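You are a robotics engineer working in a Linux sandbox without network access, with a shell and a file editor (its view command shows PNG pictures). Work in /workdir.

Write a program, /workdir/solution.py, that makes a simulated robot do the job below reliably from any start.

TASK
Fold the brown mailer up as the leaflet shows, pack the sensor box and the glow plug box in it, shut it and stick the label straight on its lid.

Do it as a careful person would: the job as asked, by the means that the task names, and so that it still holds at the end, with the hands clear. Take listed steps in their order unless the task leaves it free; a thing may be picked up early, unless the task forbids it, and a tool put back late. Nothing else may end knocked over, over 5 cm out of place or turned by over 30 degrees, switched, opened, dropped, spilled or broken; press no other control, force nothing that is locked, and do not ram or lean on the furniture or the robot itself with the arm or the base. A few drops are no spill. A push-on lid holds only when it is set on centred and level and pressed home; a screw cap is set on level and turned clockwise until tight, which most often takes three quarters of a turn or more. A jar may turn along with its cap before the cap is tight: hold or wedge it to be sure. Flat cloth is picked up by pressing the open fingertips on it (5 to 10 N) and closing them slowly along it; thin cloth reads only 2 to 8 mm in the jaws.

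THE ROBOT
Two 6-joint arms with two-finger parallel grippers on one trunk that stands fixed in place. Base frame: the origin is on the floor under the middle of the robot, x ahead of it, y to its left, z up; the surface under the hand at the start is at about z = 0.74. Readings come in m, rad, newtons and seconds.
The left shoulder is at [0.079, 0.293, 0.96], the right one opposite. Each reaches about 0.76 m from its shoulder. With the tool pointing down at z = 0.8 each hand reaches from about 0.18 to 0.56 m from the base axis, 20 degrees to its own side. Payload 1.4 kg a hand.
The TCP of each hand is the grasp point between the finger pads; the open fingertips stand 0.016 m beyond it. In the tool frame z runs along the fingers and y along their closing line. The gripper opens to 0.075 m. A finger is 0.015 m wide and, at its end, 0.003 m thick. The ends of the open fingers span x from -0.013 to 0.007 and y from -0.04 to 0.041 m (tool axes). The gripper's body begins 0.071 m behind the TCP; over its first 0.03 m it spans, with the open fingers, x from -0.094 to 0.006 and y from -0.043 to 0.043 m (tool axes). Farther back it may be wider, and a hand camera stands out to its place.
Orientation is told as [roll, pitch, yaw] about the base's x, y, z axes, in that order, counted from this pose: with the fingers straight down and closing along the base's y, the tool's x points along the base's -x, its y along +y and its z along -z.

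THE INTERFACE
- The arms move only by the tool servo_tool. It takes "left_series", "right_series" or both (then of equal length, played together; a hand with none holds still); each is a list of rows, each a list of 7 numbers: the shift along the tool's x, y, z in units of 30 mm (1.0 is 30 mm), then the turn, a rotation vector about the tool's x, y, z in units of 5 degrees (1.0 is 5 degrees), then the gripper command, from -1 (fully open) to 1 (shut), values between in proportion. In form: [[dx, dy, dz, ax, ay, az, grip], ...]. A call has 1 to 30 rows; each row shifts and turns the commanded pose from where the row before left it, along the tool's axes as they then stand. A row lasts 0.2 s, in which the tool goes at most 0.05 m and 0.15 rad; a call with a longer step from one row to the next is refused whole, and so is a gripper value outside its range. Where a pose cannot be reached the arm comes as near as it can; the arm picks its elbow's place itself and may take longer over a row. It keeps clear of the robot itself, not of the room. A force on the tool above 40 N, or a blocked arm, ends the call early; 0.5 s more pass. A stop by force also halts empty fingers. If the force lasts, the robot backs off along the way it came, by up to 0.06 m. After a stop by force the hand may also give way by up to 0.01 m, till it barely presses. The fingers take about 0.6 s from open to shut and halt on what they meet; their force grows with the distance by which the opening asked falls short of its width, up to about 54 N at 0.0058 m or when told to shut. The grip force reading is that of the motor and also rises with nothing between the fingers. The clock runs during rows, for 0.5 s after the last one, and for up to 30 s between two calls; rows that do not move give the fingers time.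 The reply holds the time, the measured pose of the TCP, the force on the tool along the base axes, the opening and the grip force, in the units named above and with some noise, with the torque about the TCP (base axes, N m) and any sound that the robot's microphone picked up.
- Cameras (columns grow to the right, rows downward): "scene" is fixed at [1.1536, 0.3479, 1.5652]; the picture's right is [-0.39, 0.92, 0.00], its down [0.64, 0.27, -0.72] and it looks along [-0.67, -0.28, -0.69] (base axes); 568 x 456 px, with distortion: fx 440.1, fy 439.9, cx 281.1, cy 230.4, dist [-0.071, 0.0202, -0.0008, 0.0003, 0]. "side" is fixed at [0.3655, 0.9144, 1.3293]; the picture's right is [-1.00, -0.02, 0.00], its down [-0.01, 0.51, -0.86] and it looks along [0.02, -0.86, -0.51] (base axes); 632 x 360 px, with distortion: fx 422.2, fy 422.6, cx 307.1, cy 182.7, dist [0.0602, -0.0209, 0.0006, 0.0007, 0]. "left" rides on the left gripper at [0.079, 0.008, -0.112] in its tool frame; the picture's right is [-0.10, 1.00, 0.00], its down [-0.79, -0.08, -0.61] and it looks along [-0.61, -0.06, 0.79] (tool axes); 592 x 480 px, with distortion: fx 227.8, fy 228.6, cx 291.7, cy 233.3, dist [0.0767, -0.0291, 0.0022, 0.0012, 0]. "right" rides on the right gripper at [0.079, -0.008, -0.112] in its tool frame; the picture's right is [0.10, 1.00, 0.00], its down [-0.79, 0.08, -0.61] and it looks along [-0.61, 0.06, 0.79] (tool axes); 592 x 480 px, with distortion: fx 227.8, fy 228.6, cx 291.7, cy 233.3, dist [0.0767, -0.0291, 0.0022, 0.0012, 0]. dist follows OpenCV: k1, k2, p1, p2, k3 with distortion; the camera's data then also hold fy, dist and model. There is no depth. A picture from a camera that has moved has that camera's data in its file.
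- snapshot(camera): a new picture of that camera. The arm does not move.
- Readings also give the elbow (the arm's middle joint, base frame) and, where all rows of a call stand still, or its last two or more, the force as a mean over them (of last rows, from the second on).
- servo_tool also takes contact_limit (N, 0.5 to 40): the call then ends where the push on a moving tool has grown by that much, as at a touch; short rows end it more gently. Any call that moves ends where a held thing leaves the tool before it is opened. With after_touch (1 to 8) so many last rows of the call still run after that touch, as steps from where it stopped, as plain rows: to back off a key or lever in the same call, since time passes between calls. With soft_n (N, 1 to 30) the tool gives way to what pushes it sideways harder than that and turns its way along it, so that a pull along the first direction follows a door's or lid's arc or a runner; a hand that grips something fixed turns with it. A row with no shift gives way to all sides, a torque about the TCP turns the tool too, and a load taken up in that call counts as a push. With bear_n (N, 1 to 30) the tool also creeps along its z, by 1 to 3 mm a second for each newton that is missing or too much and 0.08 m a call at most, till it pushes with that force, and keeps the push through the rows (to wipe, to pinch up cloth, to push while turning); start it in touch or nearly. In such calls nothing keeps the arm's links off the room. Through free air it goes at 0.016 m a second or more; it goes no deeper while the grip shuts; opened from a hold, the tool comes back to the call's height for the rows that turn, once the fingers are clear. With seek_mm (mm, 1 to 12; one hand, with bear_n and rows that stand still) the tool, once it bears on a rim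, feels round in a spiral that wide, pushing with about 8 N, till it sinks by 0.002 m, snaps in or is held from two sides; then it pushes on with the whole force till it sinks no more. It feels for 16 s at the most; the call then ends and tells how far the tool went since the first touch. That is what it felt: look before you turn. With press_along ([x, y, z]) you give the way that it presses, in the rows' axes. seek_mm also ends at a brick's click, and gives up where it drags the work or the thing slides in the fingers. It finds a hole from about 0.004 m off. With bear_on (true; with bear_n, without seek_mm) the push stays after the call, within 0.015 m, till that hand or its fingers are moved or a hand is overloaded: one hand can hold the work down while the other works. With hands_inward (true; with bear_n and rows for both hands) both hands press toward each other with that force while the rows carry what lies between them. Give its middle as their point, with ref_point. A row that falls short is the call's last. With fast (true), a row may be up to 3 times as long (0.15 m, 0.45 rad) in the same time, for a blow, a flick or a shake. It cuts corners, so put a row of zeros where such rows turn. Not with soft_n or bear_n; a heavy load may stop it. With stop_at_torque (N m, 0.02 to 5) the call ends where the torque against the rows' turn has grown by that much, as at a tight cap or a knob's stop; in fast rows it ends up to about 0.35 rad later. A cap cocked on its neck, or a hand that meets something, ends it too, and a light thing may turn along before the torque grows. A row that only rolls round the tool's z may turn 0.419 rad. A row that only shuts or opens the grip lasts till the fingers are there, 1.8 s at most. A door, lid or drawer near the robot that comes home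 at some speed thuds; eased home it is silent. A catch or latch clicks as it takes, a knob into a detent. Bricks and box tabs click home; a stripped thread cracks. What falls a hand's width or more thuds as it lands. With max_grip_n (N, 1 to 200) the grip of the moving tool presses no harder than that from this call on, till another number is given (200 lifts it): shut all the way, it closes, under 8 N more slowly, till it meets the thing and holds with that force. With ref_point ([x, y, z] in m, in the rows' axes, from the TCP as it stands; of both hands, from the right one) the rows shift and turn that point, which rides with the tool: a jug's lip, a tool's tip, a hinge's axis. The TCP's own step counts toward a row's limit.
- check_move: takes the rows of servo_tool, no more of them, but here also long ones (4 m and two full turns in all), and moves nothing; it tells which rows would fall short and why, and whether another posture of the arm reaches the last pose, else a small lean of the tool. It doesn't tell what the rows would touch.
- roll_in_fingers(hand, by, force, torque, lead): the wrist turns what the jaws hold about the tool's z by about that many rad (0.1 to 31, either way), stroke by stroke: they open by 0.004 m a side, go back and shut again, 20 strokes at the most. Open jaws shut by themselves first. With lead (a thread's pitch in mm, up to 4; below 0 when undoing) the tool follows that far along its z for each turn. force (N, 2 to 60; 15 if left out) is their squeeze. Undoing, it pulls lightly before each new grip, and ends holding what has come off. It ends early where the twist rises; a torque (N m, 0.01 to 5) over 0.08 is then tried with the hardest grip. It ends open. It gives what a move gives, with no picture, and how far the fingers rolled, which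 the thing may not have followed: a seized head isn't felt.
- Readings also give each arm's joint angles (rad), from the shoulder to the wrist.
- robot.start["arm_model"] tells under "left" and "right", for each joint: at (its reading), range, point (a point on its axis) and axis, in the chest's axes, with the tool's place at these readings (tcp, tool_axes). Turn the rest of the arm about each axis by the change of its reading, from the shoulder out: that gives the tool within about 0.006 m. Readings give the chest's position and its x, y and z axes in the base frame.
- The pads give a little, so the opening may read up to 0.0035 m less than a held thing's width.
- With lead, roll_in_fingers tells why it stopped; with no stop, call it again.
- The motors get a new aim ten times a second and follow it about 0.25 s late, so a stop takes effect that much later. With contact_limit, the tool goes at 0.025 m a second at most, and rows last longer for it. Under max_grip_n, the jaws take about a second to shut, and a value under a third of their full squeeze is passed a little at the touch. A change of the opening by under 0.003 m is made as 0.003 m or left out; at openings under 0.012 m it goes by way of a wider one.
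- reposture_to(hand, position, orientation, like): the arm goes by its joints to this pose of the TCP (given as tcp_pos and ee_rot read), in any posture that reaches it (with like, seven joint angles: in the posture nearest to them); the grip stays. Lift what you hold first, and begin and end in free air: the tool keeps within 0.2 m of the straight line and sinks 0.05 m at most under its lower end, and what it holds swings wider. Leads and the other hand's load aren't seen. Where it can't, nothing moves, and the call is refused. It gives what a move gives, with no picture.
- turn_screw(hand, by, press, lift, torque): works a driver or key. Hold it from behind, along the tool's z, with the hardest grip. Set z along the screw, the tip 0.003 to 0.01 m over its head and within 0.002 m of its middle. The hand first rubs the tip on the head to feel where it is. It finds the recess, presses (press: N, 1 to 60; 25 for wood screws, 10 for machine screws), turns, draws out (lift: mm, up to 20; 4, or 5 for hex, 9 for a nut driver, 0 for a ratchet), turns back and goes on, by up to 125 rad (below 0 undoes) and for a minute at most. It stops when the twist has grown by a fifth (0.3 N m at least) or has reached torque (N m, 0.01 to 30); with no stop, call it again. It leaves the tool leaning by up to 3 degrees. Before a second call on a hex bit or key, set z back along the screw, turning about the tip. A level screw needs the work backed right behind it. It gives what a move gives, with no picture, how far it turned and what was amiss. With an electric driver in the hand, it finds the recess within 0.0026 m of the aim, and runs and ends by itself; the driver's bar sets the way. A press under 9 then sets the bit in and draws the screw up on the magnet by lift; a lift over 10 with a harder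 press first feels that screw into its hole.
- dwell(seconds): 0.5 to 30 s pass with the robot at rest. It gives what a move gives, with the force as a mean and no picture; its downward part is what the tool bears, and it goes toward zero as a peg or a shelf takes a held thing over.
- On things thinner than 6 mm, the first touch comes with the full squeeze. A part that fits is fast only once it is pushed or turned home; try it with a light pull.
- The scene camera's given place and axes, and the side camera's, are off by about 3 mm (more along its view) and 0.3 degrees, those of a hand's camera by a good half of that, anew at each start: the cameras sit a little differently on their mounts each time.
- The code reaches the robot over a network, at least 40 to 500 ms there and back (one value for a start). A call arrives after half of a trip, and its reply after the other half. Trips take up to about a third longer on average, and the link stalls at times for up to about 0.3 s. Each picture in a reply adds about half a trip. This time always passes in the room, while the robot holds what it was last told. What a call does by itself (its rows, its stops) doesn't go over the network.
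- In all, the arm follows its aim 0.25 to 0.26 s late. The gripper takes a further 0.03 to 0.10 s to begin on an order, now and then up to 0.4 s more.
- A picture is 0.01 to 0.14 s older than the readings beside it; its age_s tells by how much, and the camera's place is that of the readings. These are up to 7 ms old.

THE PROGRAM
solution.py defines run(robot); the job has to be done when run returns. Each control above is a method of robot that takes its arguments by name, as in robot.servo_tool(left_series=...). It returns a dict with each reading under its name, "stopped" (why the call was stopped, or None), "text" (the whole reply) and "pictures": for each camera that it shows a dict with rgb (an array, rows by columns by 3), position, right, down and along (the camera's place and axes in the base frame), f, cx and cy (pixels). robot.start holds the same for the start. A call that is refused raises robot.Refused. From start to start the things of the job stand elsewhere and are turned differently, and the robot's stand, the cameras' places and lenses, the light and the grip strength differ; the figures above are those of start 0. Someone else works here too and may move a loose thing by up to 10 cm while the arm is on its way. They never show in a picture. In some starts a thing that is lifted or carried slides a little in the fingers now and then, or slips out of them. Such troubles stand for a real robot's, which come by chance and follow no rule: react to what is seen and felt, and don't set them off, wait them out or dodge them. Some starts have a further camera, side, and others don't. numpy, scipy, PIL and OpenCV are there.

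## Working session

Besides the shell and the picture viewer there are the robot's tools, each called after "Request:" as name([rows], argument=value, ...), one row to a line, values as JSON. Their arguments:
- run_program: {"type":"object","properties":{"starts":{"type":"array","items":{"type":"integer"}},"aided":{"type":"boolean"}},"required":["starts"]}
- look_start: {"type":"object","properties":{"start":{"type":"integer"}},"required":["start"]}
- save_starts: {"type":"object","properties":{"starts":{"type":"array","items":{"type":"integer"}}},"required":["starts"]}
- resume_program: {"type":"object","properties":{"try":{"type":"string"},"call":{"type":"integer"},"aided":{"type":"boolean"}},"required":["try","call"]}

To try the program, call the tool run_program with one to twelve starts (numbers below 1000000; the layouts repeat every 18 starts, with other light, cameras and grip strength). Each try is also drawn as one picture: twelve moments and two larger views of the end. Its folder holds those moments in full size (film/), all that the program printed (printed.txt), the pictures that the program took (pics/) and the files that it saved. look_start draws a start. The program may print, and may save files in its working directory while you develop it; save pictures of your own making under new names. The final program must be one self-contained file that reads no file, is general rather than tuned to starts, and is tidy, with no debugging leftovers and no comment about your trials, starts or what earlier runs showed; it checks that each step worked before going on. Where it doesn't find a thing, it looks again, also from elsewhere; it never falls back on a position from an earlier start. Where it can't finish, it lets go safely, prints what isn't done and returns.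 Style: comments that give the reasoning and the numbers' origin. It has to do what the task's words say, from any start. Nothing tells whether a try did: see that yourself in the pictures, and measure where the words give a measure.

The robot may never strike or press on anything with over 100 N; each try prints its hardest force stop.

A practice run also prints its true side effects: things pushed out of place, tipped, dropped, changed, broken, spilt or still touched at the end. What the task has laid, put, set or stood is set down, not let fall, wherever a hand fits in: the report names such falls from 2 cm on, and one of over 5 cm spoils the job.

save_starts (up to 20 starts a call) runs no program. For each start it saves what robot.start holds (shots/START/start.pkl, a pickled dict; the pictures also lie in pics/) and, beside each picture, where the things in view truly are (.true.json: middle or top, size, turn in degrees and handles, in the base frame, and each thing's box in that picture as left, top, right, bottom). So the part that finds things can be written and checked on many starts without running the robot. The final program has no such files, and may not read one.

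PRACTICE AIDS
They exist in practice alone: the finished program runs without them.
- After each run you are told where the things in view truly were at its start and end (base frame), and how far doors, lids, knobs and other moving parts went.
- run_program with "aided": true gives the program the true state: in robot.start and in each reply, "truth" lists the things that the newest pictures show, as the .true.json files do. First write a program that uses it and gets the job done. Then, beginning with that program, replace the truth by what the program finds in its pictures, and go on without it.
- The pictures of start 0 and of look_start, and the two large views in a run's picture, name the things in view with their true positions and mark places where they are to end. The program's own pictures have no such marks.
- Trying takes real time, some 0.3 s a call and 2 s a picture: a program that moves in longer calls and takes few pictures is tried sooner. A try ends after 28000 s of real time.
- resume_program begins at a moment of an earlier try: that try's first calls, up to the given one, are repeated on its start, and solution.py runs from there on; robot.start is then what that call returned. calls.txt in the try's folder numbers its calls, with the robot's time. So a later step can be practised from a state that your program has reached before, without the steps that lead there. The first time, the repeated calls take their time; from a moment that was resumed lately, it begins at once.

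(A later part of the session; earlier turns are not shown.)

View /workdir/tmp/a.png

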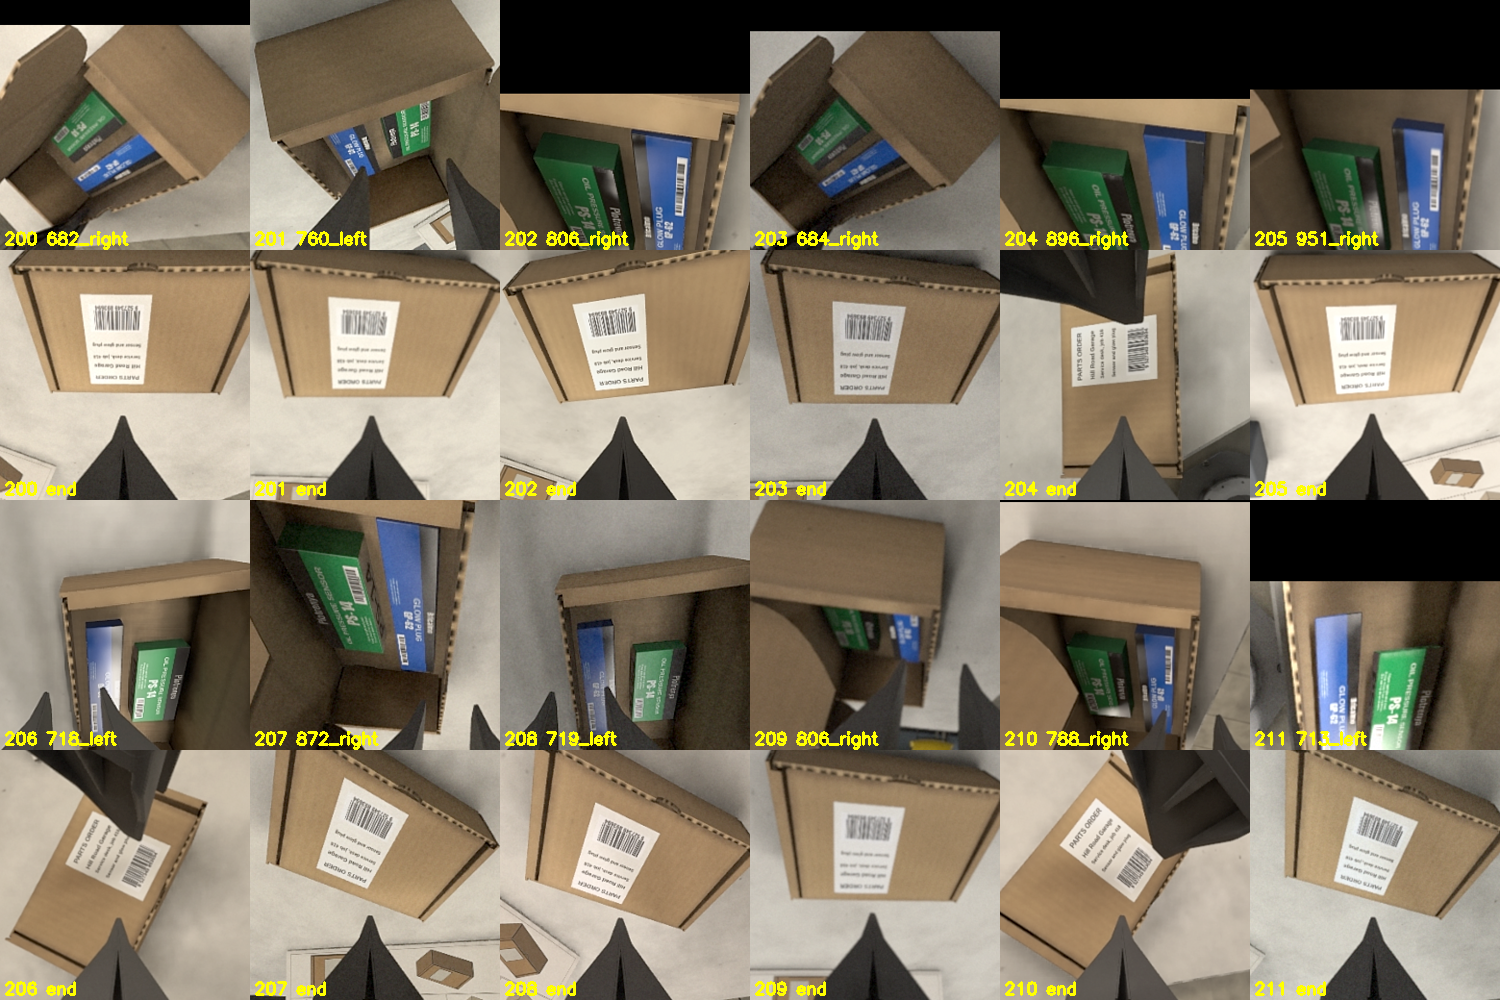

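Request:
run_program(starts=[212,213,214,215,216,217,4011,5028,6019,7031,8024,9003], aided=false)

```text
start 212: the program ran to its end; ended at 1335 s after 1042 calls; force stops 1, the hardest at 40 N; side effects: none; picture: runs/087_start212/film.png
truly, at the start (base frame, m): brown mailer middle [0.279, 0.078, 0.741], turned -88.0 degrees; sensor box middle [0.359, 0.337, 0.75], turned -100.0 degrees; brown mailer inside top [0.283, 0.078, 0.743], turned -88.0 degrees; glow plug box middle [0.516, 0.301, 0.749], turned -65.0 degrees; label middle [0.427, -0.219, 0.815], turned -110.0 degrees; brown mailer right outer wall middle [0.283, -0.049, 0.741], turned to -0.0 degrees (shut 90.0, open 0.0); brown mailer left back ear middle [0.36, 0.195, 0.741], turned to 0.0 degrees (shut 90.0, open 0.0); brown mailer right wall top middle [0.285, -0.086, 0.741], turned to 0.0 degrees (shut 90.0, open 0.0); brown mailer left wall top middle [0.272, 0.241, 0.741], turned to 0.0 degrees (shut 90.0, open 0.0); brown mailer left inner wall middle [0.271, 0.277, 0.741], turned to 0.0 degrees (shut 90.0, open 0.0); brown mailer left outer wall middle [0.274, 0.204, 0.741], turned to -0.0 degrees (shut 90.0, open 0.0); brown mailer right front ear middle [0.197, -0.04, 0.741], turned to -0.0 degrees (shut 90.0, open 0.0); brown mailer right inner wall middle [0.286, -0.122, 0.741], turned to 0.0 degrees (shut 90.0, open 0.0); brown mailer right back ear middle [0.369, -0.033, 0.741], turned to 0.0 degrees (shut 90.0, open 0.0); brown mailer left lid wing middle [0.448, 0.191, 0.741], turned to 0.0 degrees (shut 90.0, open 0.0); brown mailer front wall middle [0.191, 0.074, 0.741], turned to -0.0 degrees (shut 90.0, open 0.0)
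truly, at the end (base frame, m): label middle [0.363, 0.039, 0.808], turned -94.0 degrees; brown mailer left wall top middle [0.372, 0.15, 0.809], turned to 86.0 degrees (shut 90.0, open 0.0); label feeder middle [0.468, -0.234, 0.777], turned -110.0 degrees; brown mailer left outer wall middle [0.372, 0.154, 0.775], turned to 89.6 degrees (shut 90.0, open 0.0); brown mailer left inner wall middle [0.371, 0.147, 0.776], turned to 93.4 degrees (shut 90.0, open 0.0); brown mailer left lid wing middle [0.373, 0.14, 0.782], turned to 95.1 degrees (shut 90.0, open 0.0); brown mailer lid middle [0.365, 0.06, 0.806], turned to 91.5 degrees (shut 90.0, open 0.0); brown mailer front wall middle [0.31, 0.065, 0.775], turned to 89.3 degrees (shut 90.0, open 0.0); brown mailer tuck flap middle [0.313, 0.065, 0.774], turned to 88.1 degrees (shut 90.0, open 0.0); brown mailer right wall top middle [0.357, -0.029, 0.809], turned to 83.7 degrees (shut 90.0, open 0.0); brown mailer right outer wall middle [0.357, -0.033, 0.775], turned to 89.6 degrees (shut 90.0, open 0.0); brown mailer back wall middle [0.418, 0.056, 0.775], turned to 91.1 degrees (shut 90.0, open 0.0); brown mailer right inner wall middle [0.357, -0.026, 0.776], turned to 95.6 degrees (shut 90.0, open 0.0); brown mailer right lid wing middle [0.36, -0.018, 0.782], turned to 96.9 degrees (shut 90.0, open 0.0)
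truly, parts that move: brown mailer right outer wall turns from 90 (shut) to 0 (open) degrees: -0 at the start, -0 to 90.4 on the way, 89.6 at the end; brown mailer left back ear turns from 90 (shut) to 0 (open) degrees: 0 at the start, -24.4 to 144.4 on the way, 89.5 at the end; brown mailer right wall top turns from 90 (shut) to 0 (open) degrees: 0 at the start, -0.3 to 99 on the way, 83.7 at the end; brown mailer left wall top turns from 90 (shut) to 0 (open) degrees: 0 at the start, -0.3 to 96 on the way, 86 at the end; brown mailer left inner wall turns from 90 (shut) to 0 (open) degrees: 0 at the start, 0 to 95.5 on the way, 93.4 at the end; brown mailer left outer wall turns from 90 (shut) to 0 (open) degrees: -0 at the start, -0.1 to 90.4 on the way, 89.6 at the end; brown mailer right front ear turns from 90 (shut) to 0 (open) degrees: -0 at the start, -26.9 to 144.7 on the way, 89.5 at the end; brown mailer right inner wall turns from 90 (shut) to 0 (open) degrees: 0 at the start, 0 to 98.8 on the way, 95.6 at the end

start 213: the program ran to its end; ended at 1194 s after 905 calls; force stops 0; side effects: none; picture: runs/087_start213/film.png
truly, at the start (base frame, m): brown mailer middle [0.37, 0.092, 0.741], turned -111.0 degrees; sensor box middle [0.577, 0.22, 0.75], turned -171.0 degrees; brown mailer inside top [0.374, 0.091, 0.743], turned -111.0 degrees; glow plug box middle [0.314, 0.385, 0.749], turned -64.0 degrees; label middle [0.415, -0.325, 0.815], turned -85.0 degrees; brown mailer right wall top middle [0.311, -0.061, 0.741], turned to 0.0 degrees (shut 90.0, open 0.0); brown mailer right inner wall middle [0.298, -0.094, 0.741], turned to 0.0 degrees (shut 90.0, open 0.0); brown mailer right outer wall middle [0.324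, -0.026, 0.741], turned to -0.0 degrees (shut 90.0, open 0.0); brown mailer right front ear middle [0.249, 0.017, 0.741], turned to -0.0 degrees (shut 90.0, open 0.0); brown mailer left front ear middle [0.33, 0.229, 0.741], turned to -0.0 degrees (shut 90.0, open 0.0); brown mailer right back ear middle [0.41, -0.045, 0.741], turned to 0.0 degrees (shut 90.0, open 0.0); brown mailer left outer wall middle [0.415, 0.211, 0.741], turned to -0.0 degrees (shut 90.0, open 0.0); brown mailer left wall top middle [0.428, 0.245, 0.741], turned to 0.0 degrees (shut 90.0, open 0.0); brown mailer left inner wall middle [0.441, 0.279, 0.741], turned to 0.0 degrees (shut 90.0, open 0.0); brown mailer front wall middle [0.288, 0.124, 0.741], turned to 0.0 degrees (shut 90.0, open 0.0); brown mailer back wall middle [0.452, 0.061, 0.741], turned to -0.0 degrees (shut 90.0, open 0.0)
truly, at the end (base frame, m): brown mailer middle [0.397, 0.074, 0.741], turned -46.0 degrees; label middle [0.414, 0.056, 0.808], turned -47.0 degrees; label feeder middle [0.458, -0.322, 0.777], turned -85.0 degrees; brown mailer left wall top middle [0.334, 0.138, 0.809], turned to 84.2 degrees (shut 90.0, open 0.0); brown mailer left outer wall middle [0.332, 0.14, 0.775], turned to 89.6 degrees (shut 90.0, open 0.0); brown mailer left inner wall middle [0.337, 0.135, 0.776], turned to 95.2 degrees (shut 90.0, open 0.0); brown mailer lid middle [0.397, 0.074, 0.806], turned to 91.5 degrees (shut 90.0, open 0.0); brown mailer back wall middle [0.435, 0.111, 0.775], turned to 91.0 degrees (shut 90.0, open 0.0); brown mailer tuck flap middle [0.36, 0.038, 0.774], turned to 88.1 degrees (shut 90.0, open 0.0); brown mailer front wall middle [0.358, 0.036, 0.775], turned to 89.3 degrees (shut 90.0, open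 0.0); brown mailer right front ear middle [0.438, -0.012, 0.774], turned to 89.5 degrees (shut 90.0, open 0.0); brown mailer right wall top middle [0.46, 0.009, 0.809], turned to 82.9 degrees (shut 90.0, open 0.0); brown mailer right lid wing middle [0.453, 0.018, 0.782], turned to 97.2 degrees (shut 90.0, open 0.0); brown mailer right inner wall middle [0.457, 0.012, 0.776], turned to 96.5 degrees (shut 90.0, open 0.0); brown mailer right outer wall middle [0.462, 0.007, 0.775], turned to 89.6 degrees (shut 90.0, open 0.0)
truly, parts that move: brown mailer right wall top turns from 90 (shut) to 0 (open) degrees: 0 at the start, -0.3 to 98 on the way, 82.9 at the end; brown mailer right inner wall turns from 90 (shut) to 0 (open) degrees: 0 at the start, 0 to 99.1 on the way, 96.5 at the end; brown mailer right outer wall turns from 90 (shut) to 0 (open) degrees: -0 at the start, -0 to 90.4 on the way, 89.6 at the end; brown mailer right front ear turns from 90 (shut) to 0 (open) degrees: -0 at the start, -43.2 to 145.7 on the way, 89.5 at the end; brown mailer left front ear turns from 90 (shut) to 0 (open) degrees: -0 at the start, -43.2 to 145.1 on the way, 89.5 at the end; brown mailer right back ear turns from 90 (shut) to 0 (open) degrees: 0 at the start, -27.9 to 140.5 on the way, 89.5 at the end; brown mailer left outer wall turns from 90 (shut) to 0 (open) degrees: -0 at the start, -0.2 to 90.4 on the way, 89.6 at the end; brown mailer left wall top turns from 90 (shut) to 0 (open) degrees: 0 at the start, -0.2 to 98.5 on the way, 84.2 at the end

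start 214: the program ran to its end; ended at 1481 s after 933 calls; force stops 1, the hardest at 40 N; side effects: none; picture: runs/087_start214/film.png
truly, at the start (base frame, m): brown mailer middle [0.392, -0.004, 0.741], turned -55.0 degrees; sensor box middle [0.559, 0.31, 0.75], turned 61.0 degrees; brown mailer inside top [0.395, -0.001, 0.743], turned -55.0 degrees; glow plug box middle [0.42, 0.286, 0.749], turned -31.0 degrees; label middle [0.317, -0.408, 0.815], turned -119.0 degrees; brown mailer front wall middle [0.32, -0.053, 0.741], turned to 0.0 degrees (shut 90.0, open 0.0); brown mailer right front ear middle [0.386, -0.146, 0.741], turned to -0.0 degrees (shut 90.0, open 0.0); brown mailer left wall top middle [0.298, 0.131, 0.741], turned to 0.0 degrees (shut 90.0, open 0.0); brown mailer right outer wall middle [0.464, -0.108, 0.741], turned to -0.0 degrees (shut 90.0, open 0.0); brown mailer left outer wall middle [0.319, 0.101, 0.741], turned to -0.0 degrees (shut 90.0, open 0.0); brown mailer left inner wall middle [0.278, 0.161, 0.741], turned to 0.0 degrees (shut 90.0, open 0.0); brown mailer left front ear middle [0.256, 0.041, 0.741], turned to -0.0 degrees (shut 90.0, open 0.0); brown mailer right wall top middle [0.485, -0.138, 0.741], turned to 0.0 degrees (shut 90.0, open 0.0); brown mailer left back ear middle [0.397, 0.139, 0.741], turned to 0.0 degrees (shut 90.0, open 0.0); brown mailer right inner wall middle [0.506, -0.168, 0.741], turned to 0.0 degrees (shut 90.0, open 0.0); brown mailer right back ear middle [0.527, -0.048, 0.741], turned to 0.0 degrees (shut 90.0, open 0.0)
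truly, at the end (base frame, m): label middle [0.389, 0.018, 0.808], turned -67.0 degrees; label feeder middle [0.355, -0.429, 0.777], turned -119.0 degrees; brown mailer left wall top middle [0.344, 0.117, 0.809], turned to 82.5 degrees (shut 90.0, open 0.0); brown mailer left outer wall middle [0.343, 0.12, 0.775], turned to 89.6 degrees (shut 90.0, open 0.0); brown mailer left inner wall middle [0.346, 0.114, 0.776], turned to 96.8 degrees (shut 90.0, open 0.0); brown mailer left lid wing middle [0.35, 0.108, 0.782], turned to 95.8 degrees (shut 90.0, open 0.0); brown mailer right wall top middle [0.413, -0.05, 0.809], turned to 85.7 degrees (shut 90.0, open 0.0); brown mailer lid middle [0.379, 0.034, 0.806], turned to 91.5 degrees (shut 90.0, open 0.0); brown mailer right outer wall middle [0.414, -0.053, 0.775], turned to 89.6 degrees (shut 90.0, open 0.0); brown mailer right inner wall middle [0.412, -0.046, 0.776], turned to 93.7 degrees (shut 90.0, open 0.0); brown mailer right lid wing middle [0.411, -0.039, 0.782], turned to 95.3 degrees (shut 90.0, open 0.0); brown mailer back wall middle [0.428, 0.054, 0.775], turned to 91.1 degrees (shut 90.0, open 0.0); brown mailer tuck flap middle [0.331, 0.014, 0.774], turned to 88.1 degrees (shut 90.0, open 0.0); brown mailer front wall middle [0.328, 0.013, 0.775], turned to 89.3 degrees (shut 90.0, open 0.0)
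truly, parts that move: brown mailer front wall turns from 90 (shut) to 0 (open) degrees: 0 at the start, 0 to 152.1 on the way, 89.3 at the end; brown mailer right front ear turns from 90 (shut) to 0 (open) degrees: -0 at the start, -48.5 to 147.2 on the way, 89.5 at the end; brown mailer left wall top turns from 90 (shut) to 0 (open) degrees: 0 at the start, -0.3 to 91.4 on the way, 82.5 at the end; brown mailer right outer wall turns from 90 (shut) to 0 (open) degrees: -0 at the start, -0.1 to 90.4 on the way, 89.6 at the end; brown mailer left outer wall turns from 90 (shut) to 0 (open) degrees: -0 at the start, -0.1 to 90.4 on the way, 89.6 at the end; brown mailer left inner wall turns from 90 (shut) to 0 (open) degrees: 0 at the start, 0 to 99.7 on the way, 96.8 at the end; brown mailer left front ear turns from 90 (shut) to 0 (open) degrees: -0 at the start, -48.5 to 146.4 on the way, 89.5 at the end; brown mailer right wall top turns from 90 (shut) to 0 (open) degrees: 0 at the start, -0.3 to 98.1 on the way, 85.7 at the end

start 215: the program ran to its end; ended at 1131 s after 902 calls; force stops 0; side effects: none; picture: runs/087_start215/film.png
truly, at the start (base frame, m): brown mailer middle [0.257, -0.044, 0.741], turned -90.0 degrees; sensor box middle [0.282, 0.327, 0.75], turned -10.0 degrees; brown mailer inside top [0.261, -0.044, 0.743], turned -90.0 degrees; glow plug box middle [0.489, 0.203, 0.749], turned 177.0 degrees; label middle [0.316, -0.409, 0.815], turned -89.0 degrees; brown mailer right back ear middle [0.343, -0.157, 0.741], turned to 0.0 degrees (shut 90.0, open 0.0); brown mailer left back ear middle [0.342, 0.071, 0.741], turned to 0.0 degrees (shut 90.0, open 0.0); brown mailer left wall top middle [0.256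, 0.12, 0.741], turned to 0.0 degrees (shut 90.0, open 0.0); brown mailer left outer wall middle [0.256, 0.083, 0.741], turned to -0.0 degrees (shut 90.0, open 0.0); brown mailer right outer wall middle [0.257, -0.171, 0.741], turned to -0.0 degrees (shut 90.0, open 0.0); brown mailer back wall middle [0.344, -0.043, 0.741], turned to -0.0 degrees (shut 90.0, open 0.0); brown mailer left inner wall middle [0.256, 0.157, 0.741], turned to 0.0 degrees (shut 90.0, open 0.0); brown mailer right wall top middle [0.257, -0.207, 0.741], turned to 0.0 degrees (shut 90.0, open 0.0); brown mailer right lid wing middle [0.43, -0.15, 0.741], turned to 0.0 degrees (shut 90.0, open 0.0); brown mailer left lid wing middle [0.429, 0.064, 0.741], turned to 0.0 degrees (shut 90.0, open 0.0); brown mailer right inner wall middle [0.258, -0.244, 0.741], turned to 0.0 degrees (shut 90.0, open 0.0)
truly, at the end (base frame, m): brown mailer middle [0.393, 0.012, 0.741], turned -52.0 degrees; label middle [0.404, -0.002, 0.808], turned -52.0 degrees; label feeder middle [0.358, -0.409, 0.777], turned -89.0 degrees; brown mailer left wall top middle [0.338, 0.083, 0.809], turned to 85.1 degrees (shut 90.0, open 0.0); brown mailer left outer wall middle [0.335, 0.085, 0.775], turned to 89.6 degrees (shut 90.0, open 0.0); brown mailer left inner wall middle [0.34, 0.08, 0.776], turned to 94.3 degrees (shut 90.0, open 0.0); brown mailer left lid wing middle [0.345, 0.076, 0.782], turned to 95.1 degrees (shut 90.0, open 0.0); brown mailer right front ear middle [0.424, -0.078, 0.774], turned to 89.5 degrees (shut 90.0, open 0.0); brown mailer right wall top middle [0.449, -0.059, 0.809], turned to 84.7 degrees (shut 90.0, open 0.0); brown mailer right outer wall middle [0.451, -0.062, 0.775],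 turned to 89.6 degrees (shut 90.0, open 0.0); brown mailer right inner wall middle [0.446, -0.056, 0.776], turned to 94.7 degrees (shut 90.0, open 0.0); brown mailer right lid wing middle [0.444, -0.051, 0.781], turned to 94.3 degrees (shut 90.0, open 0.0); brown mailer front wall middle [0.35, -0.022, 0.775], turned to 89.3 degrees (shut 90.0, open 0.0); brown mailer tuck flap middle [0.353, -0.02, 0.774], turned to 88.2 degrees (shut 90.0, open 0.0); brown mailer lid middle [0.393, 0.012, 0.806], turned to 91.4 degrees (shut 90.0, open 0.0); brown mailer back wall middle [0.435, 0.044, 0.775], turned to 91.1 degrees (shut 90.0, open 0.0)
truly, parts that move: brown mailer right back ear turns from 90 (shut) to 0 (open) degrees: 0 at the start, -10.8 to 142.4 on the way, 89.5 at the end; brown mailer left back ear turns from 90 (shut) to 0 (open) degrees: 0 at the start, -23.6 to 140.4 on the way, 89.5 at the end; brown mailer left wall top turns from 90 (shut) to 0 (open) degrees: 0 at the start, -0.3 to 93.8 on the way, 85.1 at the end; brown mailer left outer wall turns from 90 (shut) to 0 (open) degrees: -0 at the start, -0.1 to 90.4 on the way, 89.6 at the end; brown mailer right outer wall turns from 90 (shut) to 0 (open) degrees: -0 at the start, -0.2 to 90.4 on the way, 89.6 at the end; brown mailer back wall turns from 90 (shut) to 0 (open) degrees: -0 at the start, -0 to 145 on the way, 91.1 at the end; brown mailer left inner wall turns from 90 (shut) to 0 (open) degrees: 0 at the start, 0 to 96.6 on the way, 94.3 at the end; brown mailer right wall top turns from 90 (shut) to 0 (open) degrees: 0 at the start, -0.3 to 99 on the way, 84.7 at the end

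start 216: the program ran to its end; ended at 1234 s after 920 calls; force stops 0; side effects: none; picture: runs/087_start216/film.png
truly, at the start (base frame, m): brown mailer middle [0.543, -0.049, 0.741], turned 40.0 degrees; sensor box middle [0.584, 0.277, 0.75], turned 66.0 degrees; brown mailer inside top [0.541, -0.046, 0.743], turned 40.0 degrees; glow plug box middle [0.365, 0.363, 0.749], turned -57.0 degrees; label middle [0.501, -0.43, 0.815], turned -101.0 degrees; brown mailer tuck flap middle [0.38, 0.148, 0.741], turned to -0.0 degrees (shut 90.0, open 0.0); brown mailer left inner wall middle [0.39, -0.177, 0.741], turned to 0.0 degrees (shut 90.0, open 0.0); brown mailer left wall top middle [0.417, -0.154, 0.741], turned to 0.0 degrees (shut 90.0, open 0.0); brown mailer left back ear middle [0.401, -0.056, 0.741], turned to 0.0 degrees (shut 90.0, open 0.0); brown mailer left lid wing middle [0.35, 0.016, 0.741], turned to 0.0 degrees (shut 90.0, open 0.0); brown mailer lid middle [0.432, 0.084, 0.741], turned to -0.0 degrees (shut 90.0, open 0.0); brown mailer left outer wall middle [0.446, -0.13, 0.741], turned to -0.0 degrees (shut 90.0, open 0.0); brown mailer right lid wing middle [0.514, 0.153, 0.741], turned to 0.0 degrees (shut 90.0, open 0.0); brown mailer back wall middle [0.487, 0.018, 0.741], turned to -0.0 degrees (shut 90.0, open 0.0); brown mailer left front ear middle [0.511, -0.188, 0.741], turned to -0.0 degrees (shut 90.0, open 0.0); brown mailer right back ear middle [0.576, 0.09, 0.741], turned to 0.0 degrees (shut 90.0, open 0.0)
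truly, at the end (base frame, m): label middle [0.38, 0.046, 0.808], turned -106.0 degrees; brown mailer left wall top middle [0.404, 0.151, 0.809], turned to 84.4 degrees (shut 90.0, open 0.0); brown mailer left outer wall middle [0.405, 0.154, 0.775], turned to 89.6 degrees (shut 90.0, open 0.0); brown mailer left inner wall middle [0.403, 0.147, 0.776], turned to 95.0 degrees (shut 90.0, open 0.0); brown mailer left lid wing middle [0.402, 0.14, 0.782], turned to 96.7 degrees (shut 90.0, open 0.0); brown mailer front wall middle [0.328, 0.078, 0.775], turned to 89.2 degrees (shut 90.0, open 0.0); brown mailer tuck flap middle [0.331, 0.077, 0.774], turned to 88.2 degrees (shut 90.0, open 0.0); brown mailer lid middle [0.38, 0.064, 0.806], turned to 91.4 degrees (shut 90.0, open 0.0); label feeder middle [0.543, -0.438, 0.777], turned -101.0 degrees; brown mailer right wall top middle [0.357, -0.023, 0.809], turned to 83.6 degrees (shut 90.0, open 0.0); brown mailer right outer wall middle [0.356, -0.027, 0.775], turned to 89.6 degrees (shut 90.0, open 0.0); brown mailer right inner wall middle [0.358, -0.02, 0.776], turned to 95.7 degrees (shut 90.0, open 0.0); brown mailer right lid wing middle [0.361, -0.013, 0.782], turned to 96.3 degrees (shut 90.0, open 0.0); brown mailer back wall middle [0.432, 0.05, 0.775], turned to 91.1 degrees (shut 90.0, open 0.0)
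truly, parts that move: brown mailer tuck flap turns from 90 (shut) to 0 (open) degrees: -0 at the start, -0 to 115.2 on the way, 88.2 at the end; brown mailer left inner wall turns from 90 (shut) to 0 (open) degrees: 0 at the start, -0.1 to 98.3 on the way, 95 at the end; brown mailer left wall top turns from 90 (shut) to 0 (open) degrees: 0 at the start, -0.2 to 94.7 on the way, 84.4 at the end; brown mailer left back ear turns from 90 (shut) to 0 (open) degrees: 0 at the start, -23.6 to 141.8 on the way, 89.5 at the end; brown mailer left lid wing turns from 90 (shut) to 0 (open) degrees: 0 at the start, 0 to 162.6 on the way, 96.7 at the end; brown mailer lid turns from 90 (shut) to 0 (open) degrees: -0 at the start, -18.2 to 91.5 on the way, 91.4 at the end; brown mailer left outer wall turns from 90 (shut) to 0 (open) degrees: -0 at the start, -0.1 to 90.4 on the way, 89.6 at the end; brown mailer right lid wing turns from 90 (shut) to 0 (open) degrees: 0 at the start, -4.9 to 162.1 on the way, 96.3 at the end

start 217: the program ran to its end; ended at 1284 s after 897 calls; force stops 0; side effects: none; picture: runs/087_start217/film.png
truly, at the start (base frame, m): brown mailer middle [0.471, 0.086, 0.741], turned -44.0 degrees; sensor box middle [0.391, 0.435, 0.75], turned 142.0 degrees; brown mailer inside top [0.473, 0.089, 0.743], turned -44.0 degrees; glow plug box middle [0.525, 0.424, 0.749], turned 44.0 degrees; label middle [0.477, -0.326, 0.815], turned -94.0 degrees; brown mailer left inner wall middle [0.326, 0.225, 0.741], turned to 0.0 degrees (shut 90.0, open 0.0); brown mailer left wall top middle [0.353, 0.2, 0.741], turned to 0.0 degrees (shut 90.0, open 0.0); brown mailer left front ear middle [0.329, 0.103, 0.741], turned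 to -0.0 degrees (shut 90.0, open 0.0); brown mailer front wall middle [0.41, 0.024, 0.741], turned to 0.0 degrees (shut 90.0, open 0.0); brown mailer left back ear middle [0.448, 0.227, 0.741], turned to 0.0 degrees (shut 90.0, open 0.0); brown mailer left outer wall middle [0.379, 0.174, 0.741], turned to -0.0 degrees (shut 90.0, open 0.0); brown mailer left lid wing middle [0.514, 0.285, 0.741], turned to 0.0 degrees (shut 90.0, open 0.0); brown mailer right front ear middle [0.493, -0.055, 0.741], turned to -0.0 degrees (shut 90.0, open 0.0); brown mailer back wall middle [0.531, 0.149, 0.741], turned to -0.0 degrees (shut 90.0, open 0.0); brown mailer lid middle [0.591, 0.211, 0.741], turned to -0.0 degrees (shut 90.0, open 0.0); brown mailer right outer wall middle [0.562, -0.002, 0.741], turned to -0.0 degrees (shut 90.0, open 0.0)
truly, at the end (base frame, m): label middle [0.363, 0.045, 0.808], turned -104.0 degrees; brown mailer left wall top middle [0.387, 0.151, 0.809], turned to 82.0 degrees (shut 90.0, open 0.0); brown mailer left outer wall middle [0.388, 0.155, 0.775], turned to 89.6 degrees (shut 90.0, open 0.0); brown mailer left inner wall middle [0.386, 0.148, 0.777], turned to 97.4 degrees (shut 90.0, open 0.0); brown mailer left lid wing middle [0.386, 0.14, 0.782], turned to 97.2 degrees (shut 90.0, open 0.0); label feeder middle [0.52, -0.329, 0.777], turned -94.0 degrees; brown mailer front wall middle [0.313, 0.077, 0.775], turned to 89.3 degrees (shut 90.0, open 0.0); brown mailer lid middle [0.366, 0.064, 0.806], turned to 91.5 degrees (shut 90.0, open 0.0); brown mailer tuck flap middle [0.316, 0.076, 0.774], turned to 88.1 degrees (shut 90.0, open 0.0); brown mailer right wall top middle [0.345, -0.024, 0.809], turned to 85.2 degrees (shut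 90.0, open 0.0); brown mailer right outer wall middle [0.344, -0.027, 0.775], turned to 89.6 degrees (shut 90.0, open 0.0); brown mailer back wall middle [0.418, 0.051, 0.775], turned to 91.1 degrees (shut 90.0, open 0.0); brown mailer right inner wall middle [0.345, -0.02, 0.776], turned to 94.2 degrees (shut 90.0, open 0.0); brown mailer right lid wing middle [0.348, -0.014, 0.782], turned to 94.3 degrees (shut 90.0, open 0.0)
truly, parts that move: brown mailer left inner wall turns from 90 (shut) to 0 (open) degrees: 0 at the start, 0 to 106.5 on the way, 97.4 at the end; brown mailer left wall top turns from 90 (shut) to 0 (open) degrees: 0 at the start, -0.3 to 97.8 on the way, 82 at the end; brown mailer left front ear turns from 90 (shut) to 0 (open) degrees: -0 at the start, -29 to 143.9 on the way, 89.5 at the end; brown mailer front wall turns from 90 (shut) to 0 (open) degrees: 0 at the start, 0 to 147.2 on the way, 89.3 at the end; brown mailer left back ear turns from 90 (shut) to 0 (open) degrees: 0 at the start, -27.9 to 143.4 on the way, 89.5 at the end; brown mailer left outer wall turns from 90 (shut) to 0 (open) degrees: -0 at the start, -0 to 90.4 on the way, 89.6 at the end; brown mailer left lid wing turns from 90 (shut) to 0 (open) degrees: 0 at the start, 0 to 163.4 on the way, 97.2 at the end; brown mailer right front ear turns from 90 (shut) to 0 (open) degrees: -0 at the start, -29 to 148.2 on the way, 89.5 at the end

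start 4011: the program ran to its end; ended at 1119 s after 916 calls; force stops 0; side effects: none; picture: runs/087_start4011/film.png
truly, at the start (base frame, m): brown mailer middle [0.37, 0.092, 0.741], turned -111.0 degrees; sensor box middle [0.577, 0.22, 0.75], turned -171.0 degrees; brown mailer inside top [0.374, 0.091, 0.743], turned -111.0 degrees; glow plug box middle [0.314, 0.385, 0.749], turned -64.0 degrees; label middle [0.415, -0.325, 0.815], turned -85.0 degrees; brown mailer right inner wall middle [0.298, -0.094, 0.741], turned to 0.0 degrees (shut 90.0, open 0.0); brown mailer right wall top middle [0.311, -0.061, 0.741], turned to 0.0 degrees (shut 90.0, open 0.0); brown mailer right outer wall middle [0.324, -0.026, 0.741], turned to -0.0 degrees (shut 90.0, open 0.0); brown mailer right front ear middle [0.249, 0.017, 0.741], turned to -0.0 degrees (shut 90.0, open 0.0); brown mailer right back ear middle [0.41, -0.045, 0.741], turned to 0.0 degrees (shut 90.0, open 0.0); brown mailer front wall middle [0.288, 0.124, 0.741], turned to 0.0 degrees (shut 90.0, open 0.0); brown mailer right lid wing middle [0.494, -0.069, 0.741], turned to 0.0 degrees (shut 90.0, open 0.0); brown mailer back wall middle [0.452, 0.061, 0.741], turned to -0.0 degrees (shut 90.0, open 0.0); label feeder middle [0.458, -0.322, 0.777], turned -85.0 degrees; brown mailer lid middle [0.532, 0.03, 0.741], turned to -0.0 degrees (shut 90.0, open 0.0); brown mailer left front ear middle [0.33, 0.229, 0.741], turned to -0.0 degrees (shut 90.0, open 0.0)
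truly, at the end (base frame, m): brown mailer middle [0.397, 0.07, 0.741], turned -41.0 degrees; label middle [0.409, 0.06, 0.808], turned -43.0 degrees; label feeder middle [0.458, -0.322, 0.777], turned -85.0 degrees; brown mailer left wall top middle [0.33, 0.13, 0.809], turned to 84.6 degrees (shut 90.0, open 0.0); brown mailer left outer wall middle [0.327, 0.132, 0.775], turned to 89.6 degrees (shut 90.0, open 0.0); brown mailer left inner wall middle [0.332, 0.127, 0.776], turned to 94.8 degrees (shut 90.0, open 0.0); brown mailer back wall middle [0.432, 0.11, 0.775], turned to 91.1 degrees (shut 90.0, open 0.0); brown mailer lid middle [0.397, 0.07, 0.806], turned to 91.4 degrees (shut 90.0, open 0.0); brown mailer tuck flap middle [0.363, 0.031, 0.774], turned to 88.2 degrees (shut 90.0, open 0.0); brown mailer front wall middle [0.361, 0.029, 0.775], turned to 89.3 degrees (shut 90.0, open 0.0); brown mailer right wall top middle [0.465, 0.01, 0.809], turned to 82.3 degrees (shut 90.0, open 0.0); brown mailer right front ear middle [0.445, -0.012, 0.774], turned to 89.5 degrees (shut 90.0, open 0.0); brown mailer right lid wing middle [0.459, 0.018, 0.781], turned to 93.3 degrees (shut 90.0, open 0.0); brown mailer right inner wall middle [0.462, 0.013, 0.776], turned to 97.0 degrees (shut 90.0, open 0.0); brown mailer right outer wall middle [0.467, 0.008, 0.775], turned to 89.6 degrees (shut 90.0, open 0.0)
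truly, parts that move: brown mailer right inner wall turns from 90 (shut) to 0 (open) degrees: 0 at the start, 0 to 108.4 on the way, 97 at the end; brown mailer right wall top turns from 90 (shut) to 0 (open) degrees: 0 at the start, -0.3 to 98.3 on the way, 82.3 at the end; brown mailer right outer wall turns from 90 (shut) to 0 (open) degrees: -0 at the start, -0.1 to 90.4 on the way, 89.6 at the end; brown mailer right front ear turns from 90 (shut) to 0 (open) degrees: -0 at the start, -53 to 144.1 on the way, 89.5 at the end; brown mailer right back ear turns from 90 (shut) to 0 (open) degrees: 0 at the start, -13.3 to 142.9 on the way, 89.5 at the end; brown mailer front wall turns from 90 (shut) to 0 (open) degrees: 0 at the start, 0 to 153.4 on the way, 89.3 at the end; brown mailer right lid wing turns from 90 (shut) to 0 (open) degrees: 0 at the start, -9.6 to 163.4 on the way, 93.3 at the end; brown mailer back wall turns from 90 (shut) to 0 (open) degrees: -0 at the start, -0 to 146.5 on the way, 91.1 at the end

start 5028: the program ran to its end; ended at 1466 s after 1020 calls; force stops 1, the hardest at 40 N; side effects: none; picture: runs/087_start5028/film.png
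truly, at the start (base frame, m): brown mailer middle [0.544, 0.076, 0.741], turned 35.0 degrees; sensor box middle [0.696, 0.415, 0.75], turned 102.0 degrees; brown mailer inside top [0.542, 0.08, 0.743], turned 35.0 degrees; glow plug box middle [0.434, 0.455, 0.749], turned -153.0 degrees; label middle [0.419, -0.304, 0.815], turned -55.0 degrees; brown mailer tuck flap middle [0.396, 0.285, 0.741], turned to -0.0 degrees (shut 90.0, open 0.0); brown mailer lid middle [0.444, 0.218, 0.741], turned to -0.0 degrees (shut 90.0, open 0.0); brown mailer left lid wing middle [0.357, 0.156, 0.741], turned to 0.0 degrees (shut 90.0, open 0.0); brown mailer left inner wall middle [0.381, -0.039, 0.741], turned to 0.0 degrees (shut 90.0, open 0.0); brown mailer left wall top middle [0.411, -0.018, 0.741], turned to 0.0 degrees (shut 90.0, open 0.0); brown mailer right lid wing middle [0.531, 0.28, 0.741], turned to 0.0 degrees (shut 90.0, open 0.0); brown mailer left outer wall middle [0.441, 0.003, 0.741], turned to -0.0 degrees (shut 90.0, open 0.0); brown mailer left back ear middle [0.402, 0.081, 0.741], turned to 0.0 degrees (shut 90.0, open 0.0); brown mailer back wall middle [0.494, 0.148, 0.741], turned to -0.0 degrees (shut 90.0, open 0.0); brown mailer left front ear middle [0.501, -0.06, 0.741], turned to -0.0 degrees (shut 90.0, open 0.0); brown mailer right back ear middle [0.587, 0.213, 0.741], turned to 0.0 degrees (shut 90.0, open 0.0)
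truly, at the end (base frame, m): brown mailer middle [0.38, 0.069, 0.741], turned -34.0 degrees; label middle [0.392, 0.059, 0.808], turned -35.0 degrees; label feeder middle [0.455, -0.279, 0.777], turned -55.0 degrees; brown mailer left wall top middle [0.305, 0.12, 0.809], turned to 84.7 degrees (shut 90.0, open 0.0); brown mailer left outer wall middle [0.303, 0.122, 0.775], turned to 89.6 degrees (shut 90.0, open 0.0); brown mailer left lid wing middle [0.315, 0.115, 0.782], turned to 96.5 degrees (shut 90.0, open 0.0); brown mailer left inner wall middle [0.309, 0.118, 0.776], turned to 94.6 degrees (shut 90.0, open 0.0); brown mailer back wall middle [0.41, 0.114, 0.775], turned to 91.1 degrees (shut 90.0, open 0.0); brown mailer lid middle [0.38, 0.07, 0.806], turned to 91.4 degrees (shut 90.0, open 0.0); brown mailer tuck flap middle [0.351, 0.027, 0.774], turned to 88.2 degrees (shut 90.0, open 0.0); brown mailer front wall middle [0.349, 0.024, 0.775], turned to 89.3 degrees (shut 90.0, open 0.0); brown mailer right wall top middle [0.454, 0.019, 0.809], turned to 82.5 degrees (shut 90.0, open 0.0); brown mailer right lid wing middle [0.447, 0.026, 0.782], turned to 95.5 degrees (shut 90.0, open 0.0); brown mailer right inner wall middle [0.451, 0.021, 0.776], turned to 96.8 degrees (shut 90.0, open 0.0); brown mailer right outer wall middle [0.457, 0.017, 0.775], turned to 89.6 degrees (shut 90.0, open 0.0); brown mailer right front ear middle [0.437, -0.007, 0.774], turned to 89.5 degrees (shut 90.0, open 0.0)
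truly, parts that move: brown mailer tuck flap turns from 90 (shut) to 0 (open) degrees: -0 at the start, -0 to 115.2 on the way, 88.2 at the end; brown mailer lid turns from 90 (shut) to 0 (open) degrees: -0 at the start, -17.4 to 91.5 on the way, 91.4 at the end; brown mailer left lid wing turns from 90 (shut) to 0 (open) degrees: 0 at the start, 0 to 162.4 on the way, 96.5 at the end; brown mailer left inner wall turns from 90 (shut) to 0 (open) degrees: 0 at the start, -0.1 to 109.8 on the way, 94.6 at the end; brown mailer left wall top turns from 90 (shut) to 0 (open) degrees: 0 at the start, -0.4 to 97.4 on the way, 84.7 at the end; brown mailer right lid wing turns from 90 (shut) to 0 (open) degrees: 0 at the start, -5.8 to 161.1 on the way, 95.5 at the end; brown mailer left outer wall turns from 90 (shut) to 0 (open) degrees: -0 at the start, -0.1 to 90.4 on the way, 89.6 at the end; brown mailer left back ear turns from 90 (shut) to 0 (open) degrees: 0 at the start, -25.3 to 143.9 on the way, 89.5 at the end

start 6019: the program ran to its end; ended at 1146 s after 934 calls; force stops 1, the hardest at 40 N; side effects: none; picture: runs/087_start6019/film.png
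truly, at the start (base frame, m): brown mailer middle [0.376, 0.196, 0.741], turned -132.0 degrees; sensor box middle [0.447, 0.45, 0.75], turned -117.0 degrees; brown mailer inside top [0.379, 0.193, 0.743], turned -132.0 degrees; glow plug box middle [0.27, 0.425, 0.749], turned -67.0 degrees; label middle [0.455, -0.189, 0.815], turned -115.0 degrees; brown mailer right inner wall middle [0.243, 0.046, 0.741], turned to 0.0 degrees (shut 90.0, open 0.0); brown mailer right wall top middle [0.267, 0.073, 0.741], turned to 0.0 degrees (shut 90.0, open 0.0); brown mailer right outer wall middle [0.292, 0.101, 0.741], turned to -0.0 degrees (shut 90.0, open 0.0); brown mailer right back ear middle [0.365, 0.053, 0.741], turned to 0.0 degrees (shut 90.0, open 0.0); brown mailer right front ear middle [0.236, 0.168, 0.741], turned to -0.0 degrees (shut 90.0, open 0.0); brown mailer right lid wing middle [0.434, 0.0, 0.741], turned to 0.0 degrees (shut 90.0, open 0.0); brown mailer back wall middle [0.442, 0.137, 0.741], turned to -0.0 degrees (shut 90.0, open 0.0); brown mailer left front ear middle [0.388, 0.338, 0.741], turned to -0.0 degrees (shut 90.0, open 0.0); brown mailer front wall middle [0.311, 0.254, 0.741], turned to 0.0 degrees (shut 90.0, open 0.0); brown mailer lid middle [0.506, 0.08, 0.741], turned to -0.0 degrees (shut 90.0, open 0.0); brown mailer left outer wall middle [0.461, 0.29, 0.741], turned to -0.0 degrees (shut 90.0, open 0.0)
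truly, at the end (base frame, m): label middle [0.347, -0.047, 0.808], turned -86.0 degrees; brown mailer right wall top middle [0.355, -0.112, 0.809], turned to 85.7 degrees (shut 90.0, open 0.0); brown mailer right outer wall middle [0.355, -0.116, 0.775], turned to 89.6 degrees (shut 90.0, open 0.0); brown mailer right inner wall middle [0.355, -0.108, 0.776], turned to 93.6 degrees (shut 90.0, open 0.0); label feeder middle [0.494, -0.207, 0.777], turned -115.0 degrees; brown mailer right lid wing middle [0.356, -0.101, 0.782], turned to 96.4 degrees (shut 90.0, open 0.0); brown mailer left wall top middle [0.341, 0.068, 0.809], turned to 84.4 degrees (shut 90.0, open 0.0); brown mailer left outer wall middle [0.341, 0.071, 0.775], turned to 89.6 degrees (shut 90.0, open 0.0); brown mailer left inner wall middle [0.342, 0.064, 0.776], turned to 95.0 degrees (shut 90.0, open 0.0); brown mailer left lid wing middle [0.344, 0.056, 0.782], turned to 98.1 degrees (shut 90.0, open 0.0); brown mailer lid middle [0.349, -0.022, 0.806], turned to 91.5 degrees (shut 90.0, open 0.0); brown mailer front wall middle [0.294, -0.026, 0.775], turned to 89.3 degrees (shut 90.0, open 0.0); brown mailer tuck flap middle [0.297, -0.026, 0.774], turned to 88.1 degrees (shut 90.0, open 0.0); brown mailer back wall middle [0.401, -0.018, 0.775], turned to 91.0 degrees (shut 90.0, open 0.0)
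truly, parts that move: brown mailer right inner wall turns from 90 (shut) to 0 (open) degrees: 0 at the start, -0.1 to 95.2 on the way, 93.6 at the end; brown mailer right wall top turns from 90 (shut) to 0 (open) degrees: 0 at the start, -0.3 to 98.1 on the way, 85.7 at the end; brown mailer right outer wall turns from 90 (shut) to 0 (open) degrees: -0 at the start, -0 to 90.4 on the way, 89.6 at the end; brown mailer right back ear turns from 90 (shut) to 0 (open) degrees: 0 at the start, -13.5 to 139.9 on the way, 89.5 at the end; brown mailer right front ear turns from 90 (shut) to 0 (open) degrees: -0 at the start, -27.9 to 150 on the way, 89.5 at the end; brown mailer right lid wing turns from 90 (shut) to 0 (open) degrees: 0 at the start, -9.5 to 162.1 on the way, 96.4 at the end; brown mailer back wall turns from 90 (shut) to 0 (open) degrees: -0 at the start, -0.1 to 147.1 on the way, 91 at the end; brown mailer left front ear turns from 90 (shut) to 0 (open) degrees: -0 at the start, -27.9 to 144.5 on the way, 89.5 at the end

start 7031: the program ran to its end; ended at 1218 s after 978 calls; force stops 0; side effects: none; picture: runs/087_start7031/film.png
truly, at the start (base frame, m): brown mailer middle [0.445, 0.05, 0.741], turned 165.0 degrees; sensor box middle [0.4, 0.471, 0.75], turned 146.0 degrees; brown mailer inside top [0.444, 0.046, 0.743], turned 165.0 degrees; glow plug box middle [0.451, 0.336, 0.749], turned -86.0 degrees; label middle [0.321, -0.332, 0.815], turned -101.0 degrees; brown mailer right back ear middle [0.313, -0.005, 0.741], turned to 0.0 degrees (shut 90.0, open 0.0); brown mailer right lid wing middle [0.298, -0.091, 0.741], turned to 0.0 degrees (shut 90.0, open 0.0); brown mailer right wall top middle [0.287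, 0.091, 0.741], turned to 0.0 degrees (shut 90.0, open 0.0); brown mailer right outer wall middle [0.322, 0.082, 0.741], turned to -0.0 degrees (shut 90.0, open 0.0); brown mailer right inner wall middle [0.252, 0.101, 0.741], turned to 0.0 degrees (shut 90.0, open 0.0); brown mailer back wall middle [0.423, -0.035, 0.741], turned to -0.0 degrees (shut 90.0, open 0.0); brown mailer lid middle [0.401, -0.118, 0.741], turned to -0.0 degrees (shut 90.0, open 0.0); brown mailer tuck flap middle [0.38, -0.198, 0.741], turned to -0.0 degrees (shut 90.0, open 0.0); brown mailer right front ear middle [0.357, 0.162, 0.741], turned to -0.0 degrees (shut 90.0, open 0.0); brown mailer front wall middle [0.467, 0.134, 0.741], turned to 0.0 degrees (shut 90.0, open 0.0); brown mailer left lid wing middle [0.504, -0.145, 0.741], turned to 0.0 degrees (shut 90.0, open 0.0)
truly, at the end (base frame, m): label middle [0.359, 0.015, 0.808], turned -70.0 degrees; label feeder middle [0.363, -0.341, 0.777], turned -101.0 degrees; brown mailer left wall top middle [0.322, 0.118, 0.809], turned to 75.9 degrees (shut 90.0, open 0.0); brown mailer left outer wall middle [0.321, 0.121, 0.775], turned to 89.7 degrees (shut 90.0, open 0.0); brown mailer left inner wall middle [0.323, 0.115, 0.777], turned to 103.3 degrees (shut 90.0, open 0.0); brown mailer left lid wing middle [0.326, 0.108, 0.782], turned to 96.0 degrees (shut 90.0, open 0.0); brown mailer right wall top middle [0.378, -0.053, 0.809], turned to 83.2 degrees (shut 90.0, open 0.0); brown mailer right outer wall middle [0.379, -0.057, 0.775], turned to 89.6 degrees (shut 90.0, open 0.0); brown mailer lid middle [0.35, 0.032, 0.806], turned to 91.5 degrees (shut 90.0, open 0.0); brown mailer right inner wall middle [0.376, -0.05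, 0.776], turned to 96.1 degrees (shut 90.0, open 0.0); brown mailer right lid wing middle [0.376, -0.042, 0.782], turned to 97.0 degrees (shut 90.0, open 0.0); brown mailer back wall middle [0.4, 0.049, 0.775], turned to 91.0 degrees (shut 90.0, open 0.0); brown mailer tuck flap middle [0.301, 0.016, 0.774], turned to 88.1 degrees (shut 90.0, open 0.0); brown mailer front wall middle [0.298, 0.016, 0.775], turned to 89.3 degrees (shut 90.0, open 0.0)
truly, parts that move: brown mailer right back ear turns from 90 (shut) to 0 (open) degrees: 0 at the start, -11 to 138.2 on the way, 89.5 at the end; brown mailer right lid wing turns from 90 (shut) to 0 (open) degrees: 0 at the start, -6.1 to 163.2 on the way, 97 at the end; brown mailer right wall top turns from 90 (shut) to 0 (open) degrees: 0 at the start, -0.4 to 98.7 on the way, 83.2 at the end; brown mailer right outer wall turns from 90 (shut) to 0 (open) degrees: -0 at the start, -0.2 to 90.4 on the way, 89.6 at the end; brown mailer right inner wall turns from 90 (shut) to 0 (open) degrees: 0 at the start, 0 to 105.8 on the way, 96.1 at the end; brown mailer back wall turns from 90 (shut) to 0 (open) degrees: -0 at the start, -0.1 to 144.5 on the way, 91 at the end; brown mailer lid turns from 90 (shut) to 0 (open) degrees: -0 at the start, -18.7 to 91.5 on the way, 91.5 at the end; brown mailer tuck flap turns from 90 (shut) to 0 (open) degrees: -0 at the start, -0 to 115.1 on the way, 88.1 at the end

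start 8024: the program ran to its end; ended at 1359 s after 1002 calls; force stops 1, the hardest at 40 N; side effects: none; picture: runs/087_start8024/film.png
truly, at the start (base frame, m): brown mailer middle [0.279, 0.078, 0.741], turned -88.0 degrees; sensor box middle [0.359, 0.337, 0.75], turned -100.0 degrees; brown mailer inside top [0.283, 0.078, 0.743], turned -88.0 degrees; glow plug box middle [0.516, 0.302, 0.749], turned -65.0 degrees; label middle [0.427, -0.219, 0.815], turned -110.0 degrees; brown mailer right outer wall middle [0.283, -0.049, 0.741], turned to -0.0 degrees (shut 90.0, open 0.0); brown mailer right wall top middle [0.285, -0.086, 0.741], turned to 0.0 degrees (shut 90.0, open 0.0); brown mailer right front ear middle [0.197, -0.039, 0.741], turned to -0.0 degrees (shut 90.0, open 0.0); brown mailer left inner wall middle [0.271, 0.278, 0.741], turned to 0.0 degrees (shut 90.0, open 0.0); brown mailer right back ear middle [0.369, -0.033, 0.741], turned to 0.0 degrees (shut 90.0, open 0.0); brown mailer right inner wall middle [0.286, -0.122, 0.741], turned to 0.0 degrees (shut 90.0, open 0.0); brown mailer left wall top middle [0.272, 0.241, 0.741], turned to 0.0 degrees (shut 90.0, open 0.0); brown mailer front wall middle [0.191, 0.074, 0.741], turned to -0.0 degrees (shut 90.0, open 0.0); brown mailer back wall middle [0.366, 0.081, 0.741], turned to -0.0 degrees (shut 90.0, open 0.0); brown mailer left back ear middle [0.36, 0.195, 0.741], turned to 0.0 degrees (shut 90.0, open 0.0); brown mailer left outer wall middle [0.274, 0.205, 0.741], turned to -0.0 degrees (shut 90.0, open 0.0)
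truly, at the end (base frame, m): brown mailer middle [0.347, -0.021, 0.741], turned -79.0 degrees; label middle [0.356, -0.04, 0.808], turned -79.0 degrees; label feeder middle [0.468, -0.234, 0.777], turned -110.0 degrees; brown mailer right wall top middle [0.364, -0.11, 0.809], turned to 84.1 degrees (shut 90.0, open 0.0); brown mailer right outer wall middle [0.364, -0.113, 0.775], turned to 89.6 degrees (shut 90.0, open 0.0); brown mailer right inner wall middle [0.363, -0.106, 0.776], turned to 95.3 degrees (shut 90.0, open 0.0); brown mailer right lid wing middle [0.363, -0.1, 0.782], turned to 94.3 degrees (shut 90.0, open 0.0); brown mailer left wall top middle [0.331, 0.068, 0.809], turned to 84.8 degrees (shut 90.0, open 0.0); brown mailer left outer wall middle [0.33, 0.071, 0.775], turned to 89.6 degrees (shut 90.0, open 0.0); brown mailer left inner wall middle [0.331, 0.064, 0.776], turned to 94.5 degrees (shut 90.0, open 0.0); brown mailer left lid wing middle [0.334, 0.058, 0.782], turned to 94.4 degrees (shut 90.0, open 0.0); brown mailer lid middle [0.347, -0.021, 0.806], turned to 91.5 degrees (shut 90.0, open 0.0); brown mailer front wall middle [0.294, -0.031, 0.775], turned to 89.3 degrees (shut 90.0, open 0.0); brown mailer tuck flap middle [0.297, -0.031, 0.774], turned to 88.1 degrees (shut 90.0, open 0.0); brown mailer back wall middle [0.4, -0.011, 0.775], turned to 91.1 degrees (shut 90.0, open 0.0)
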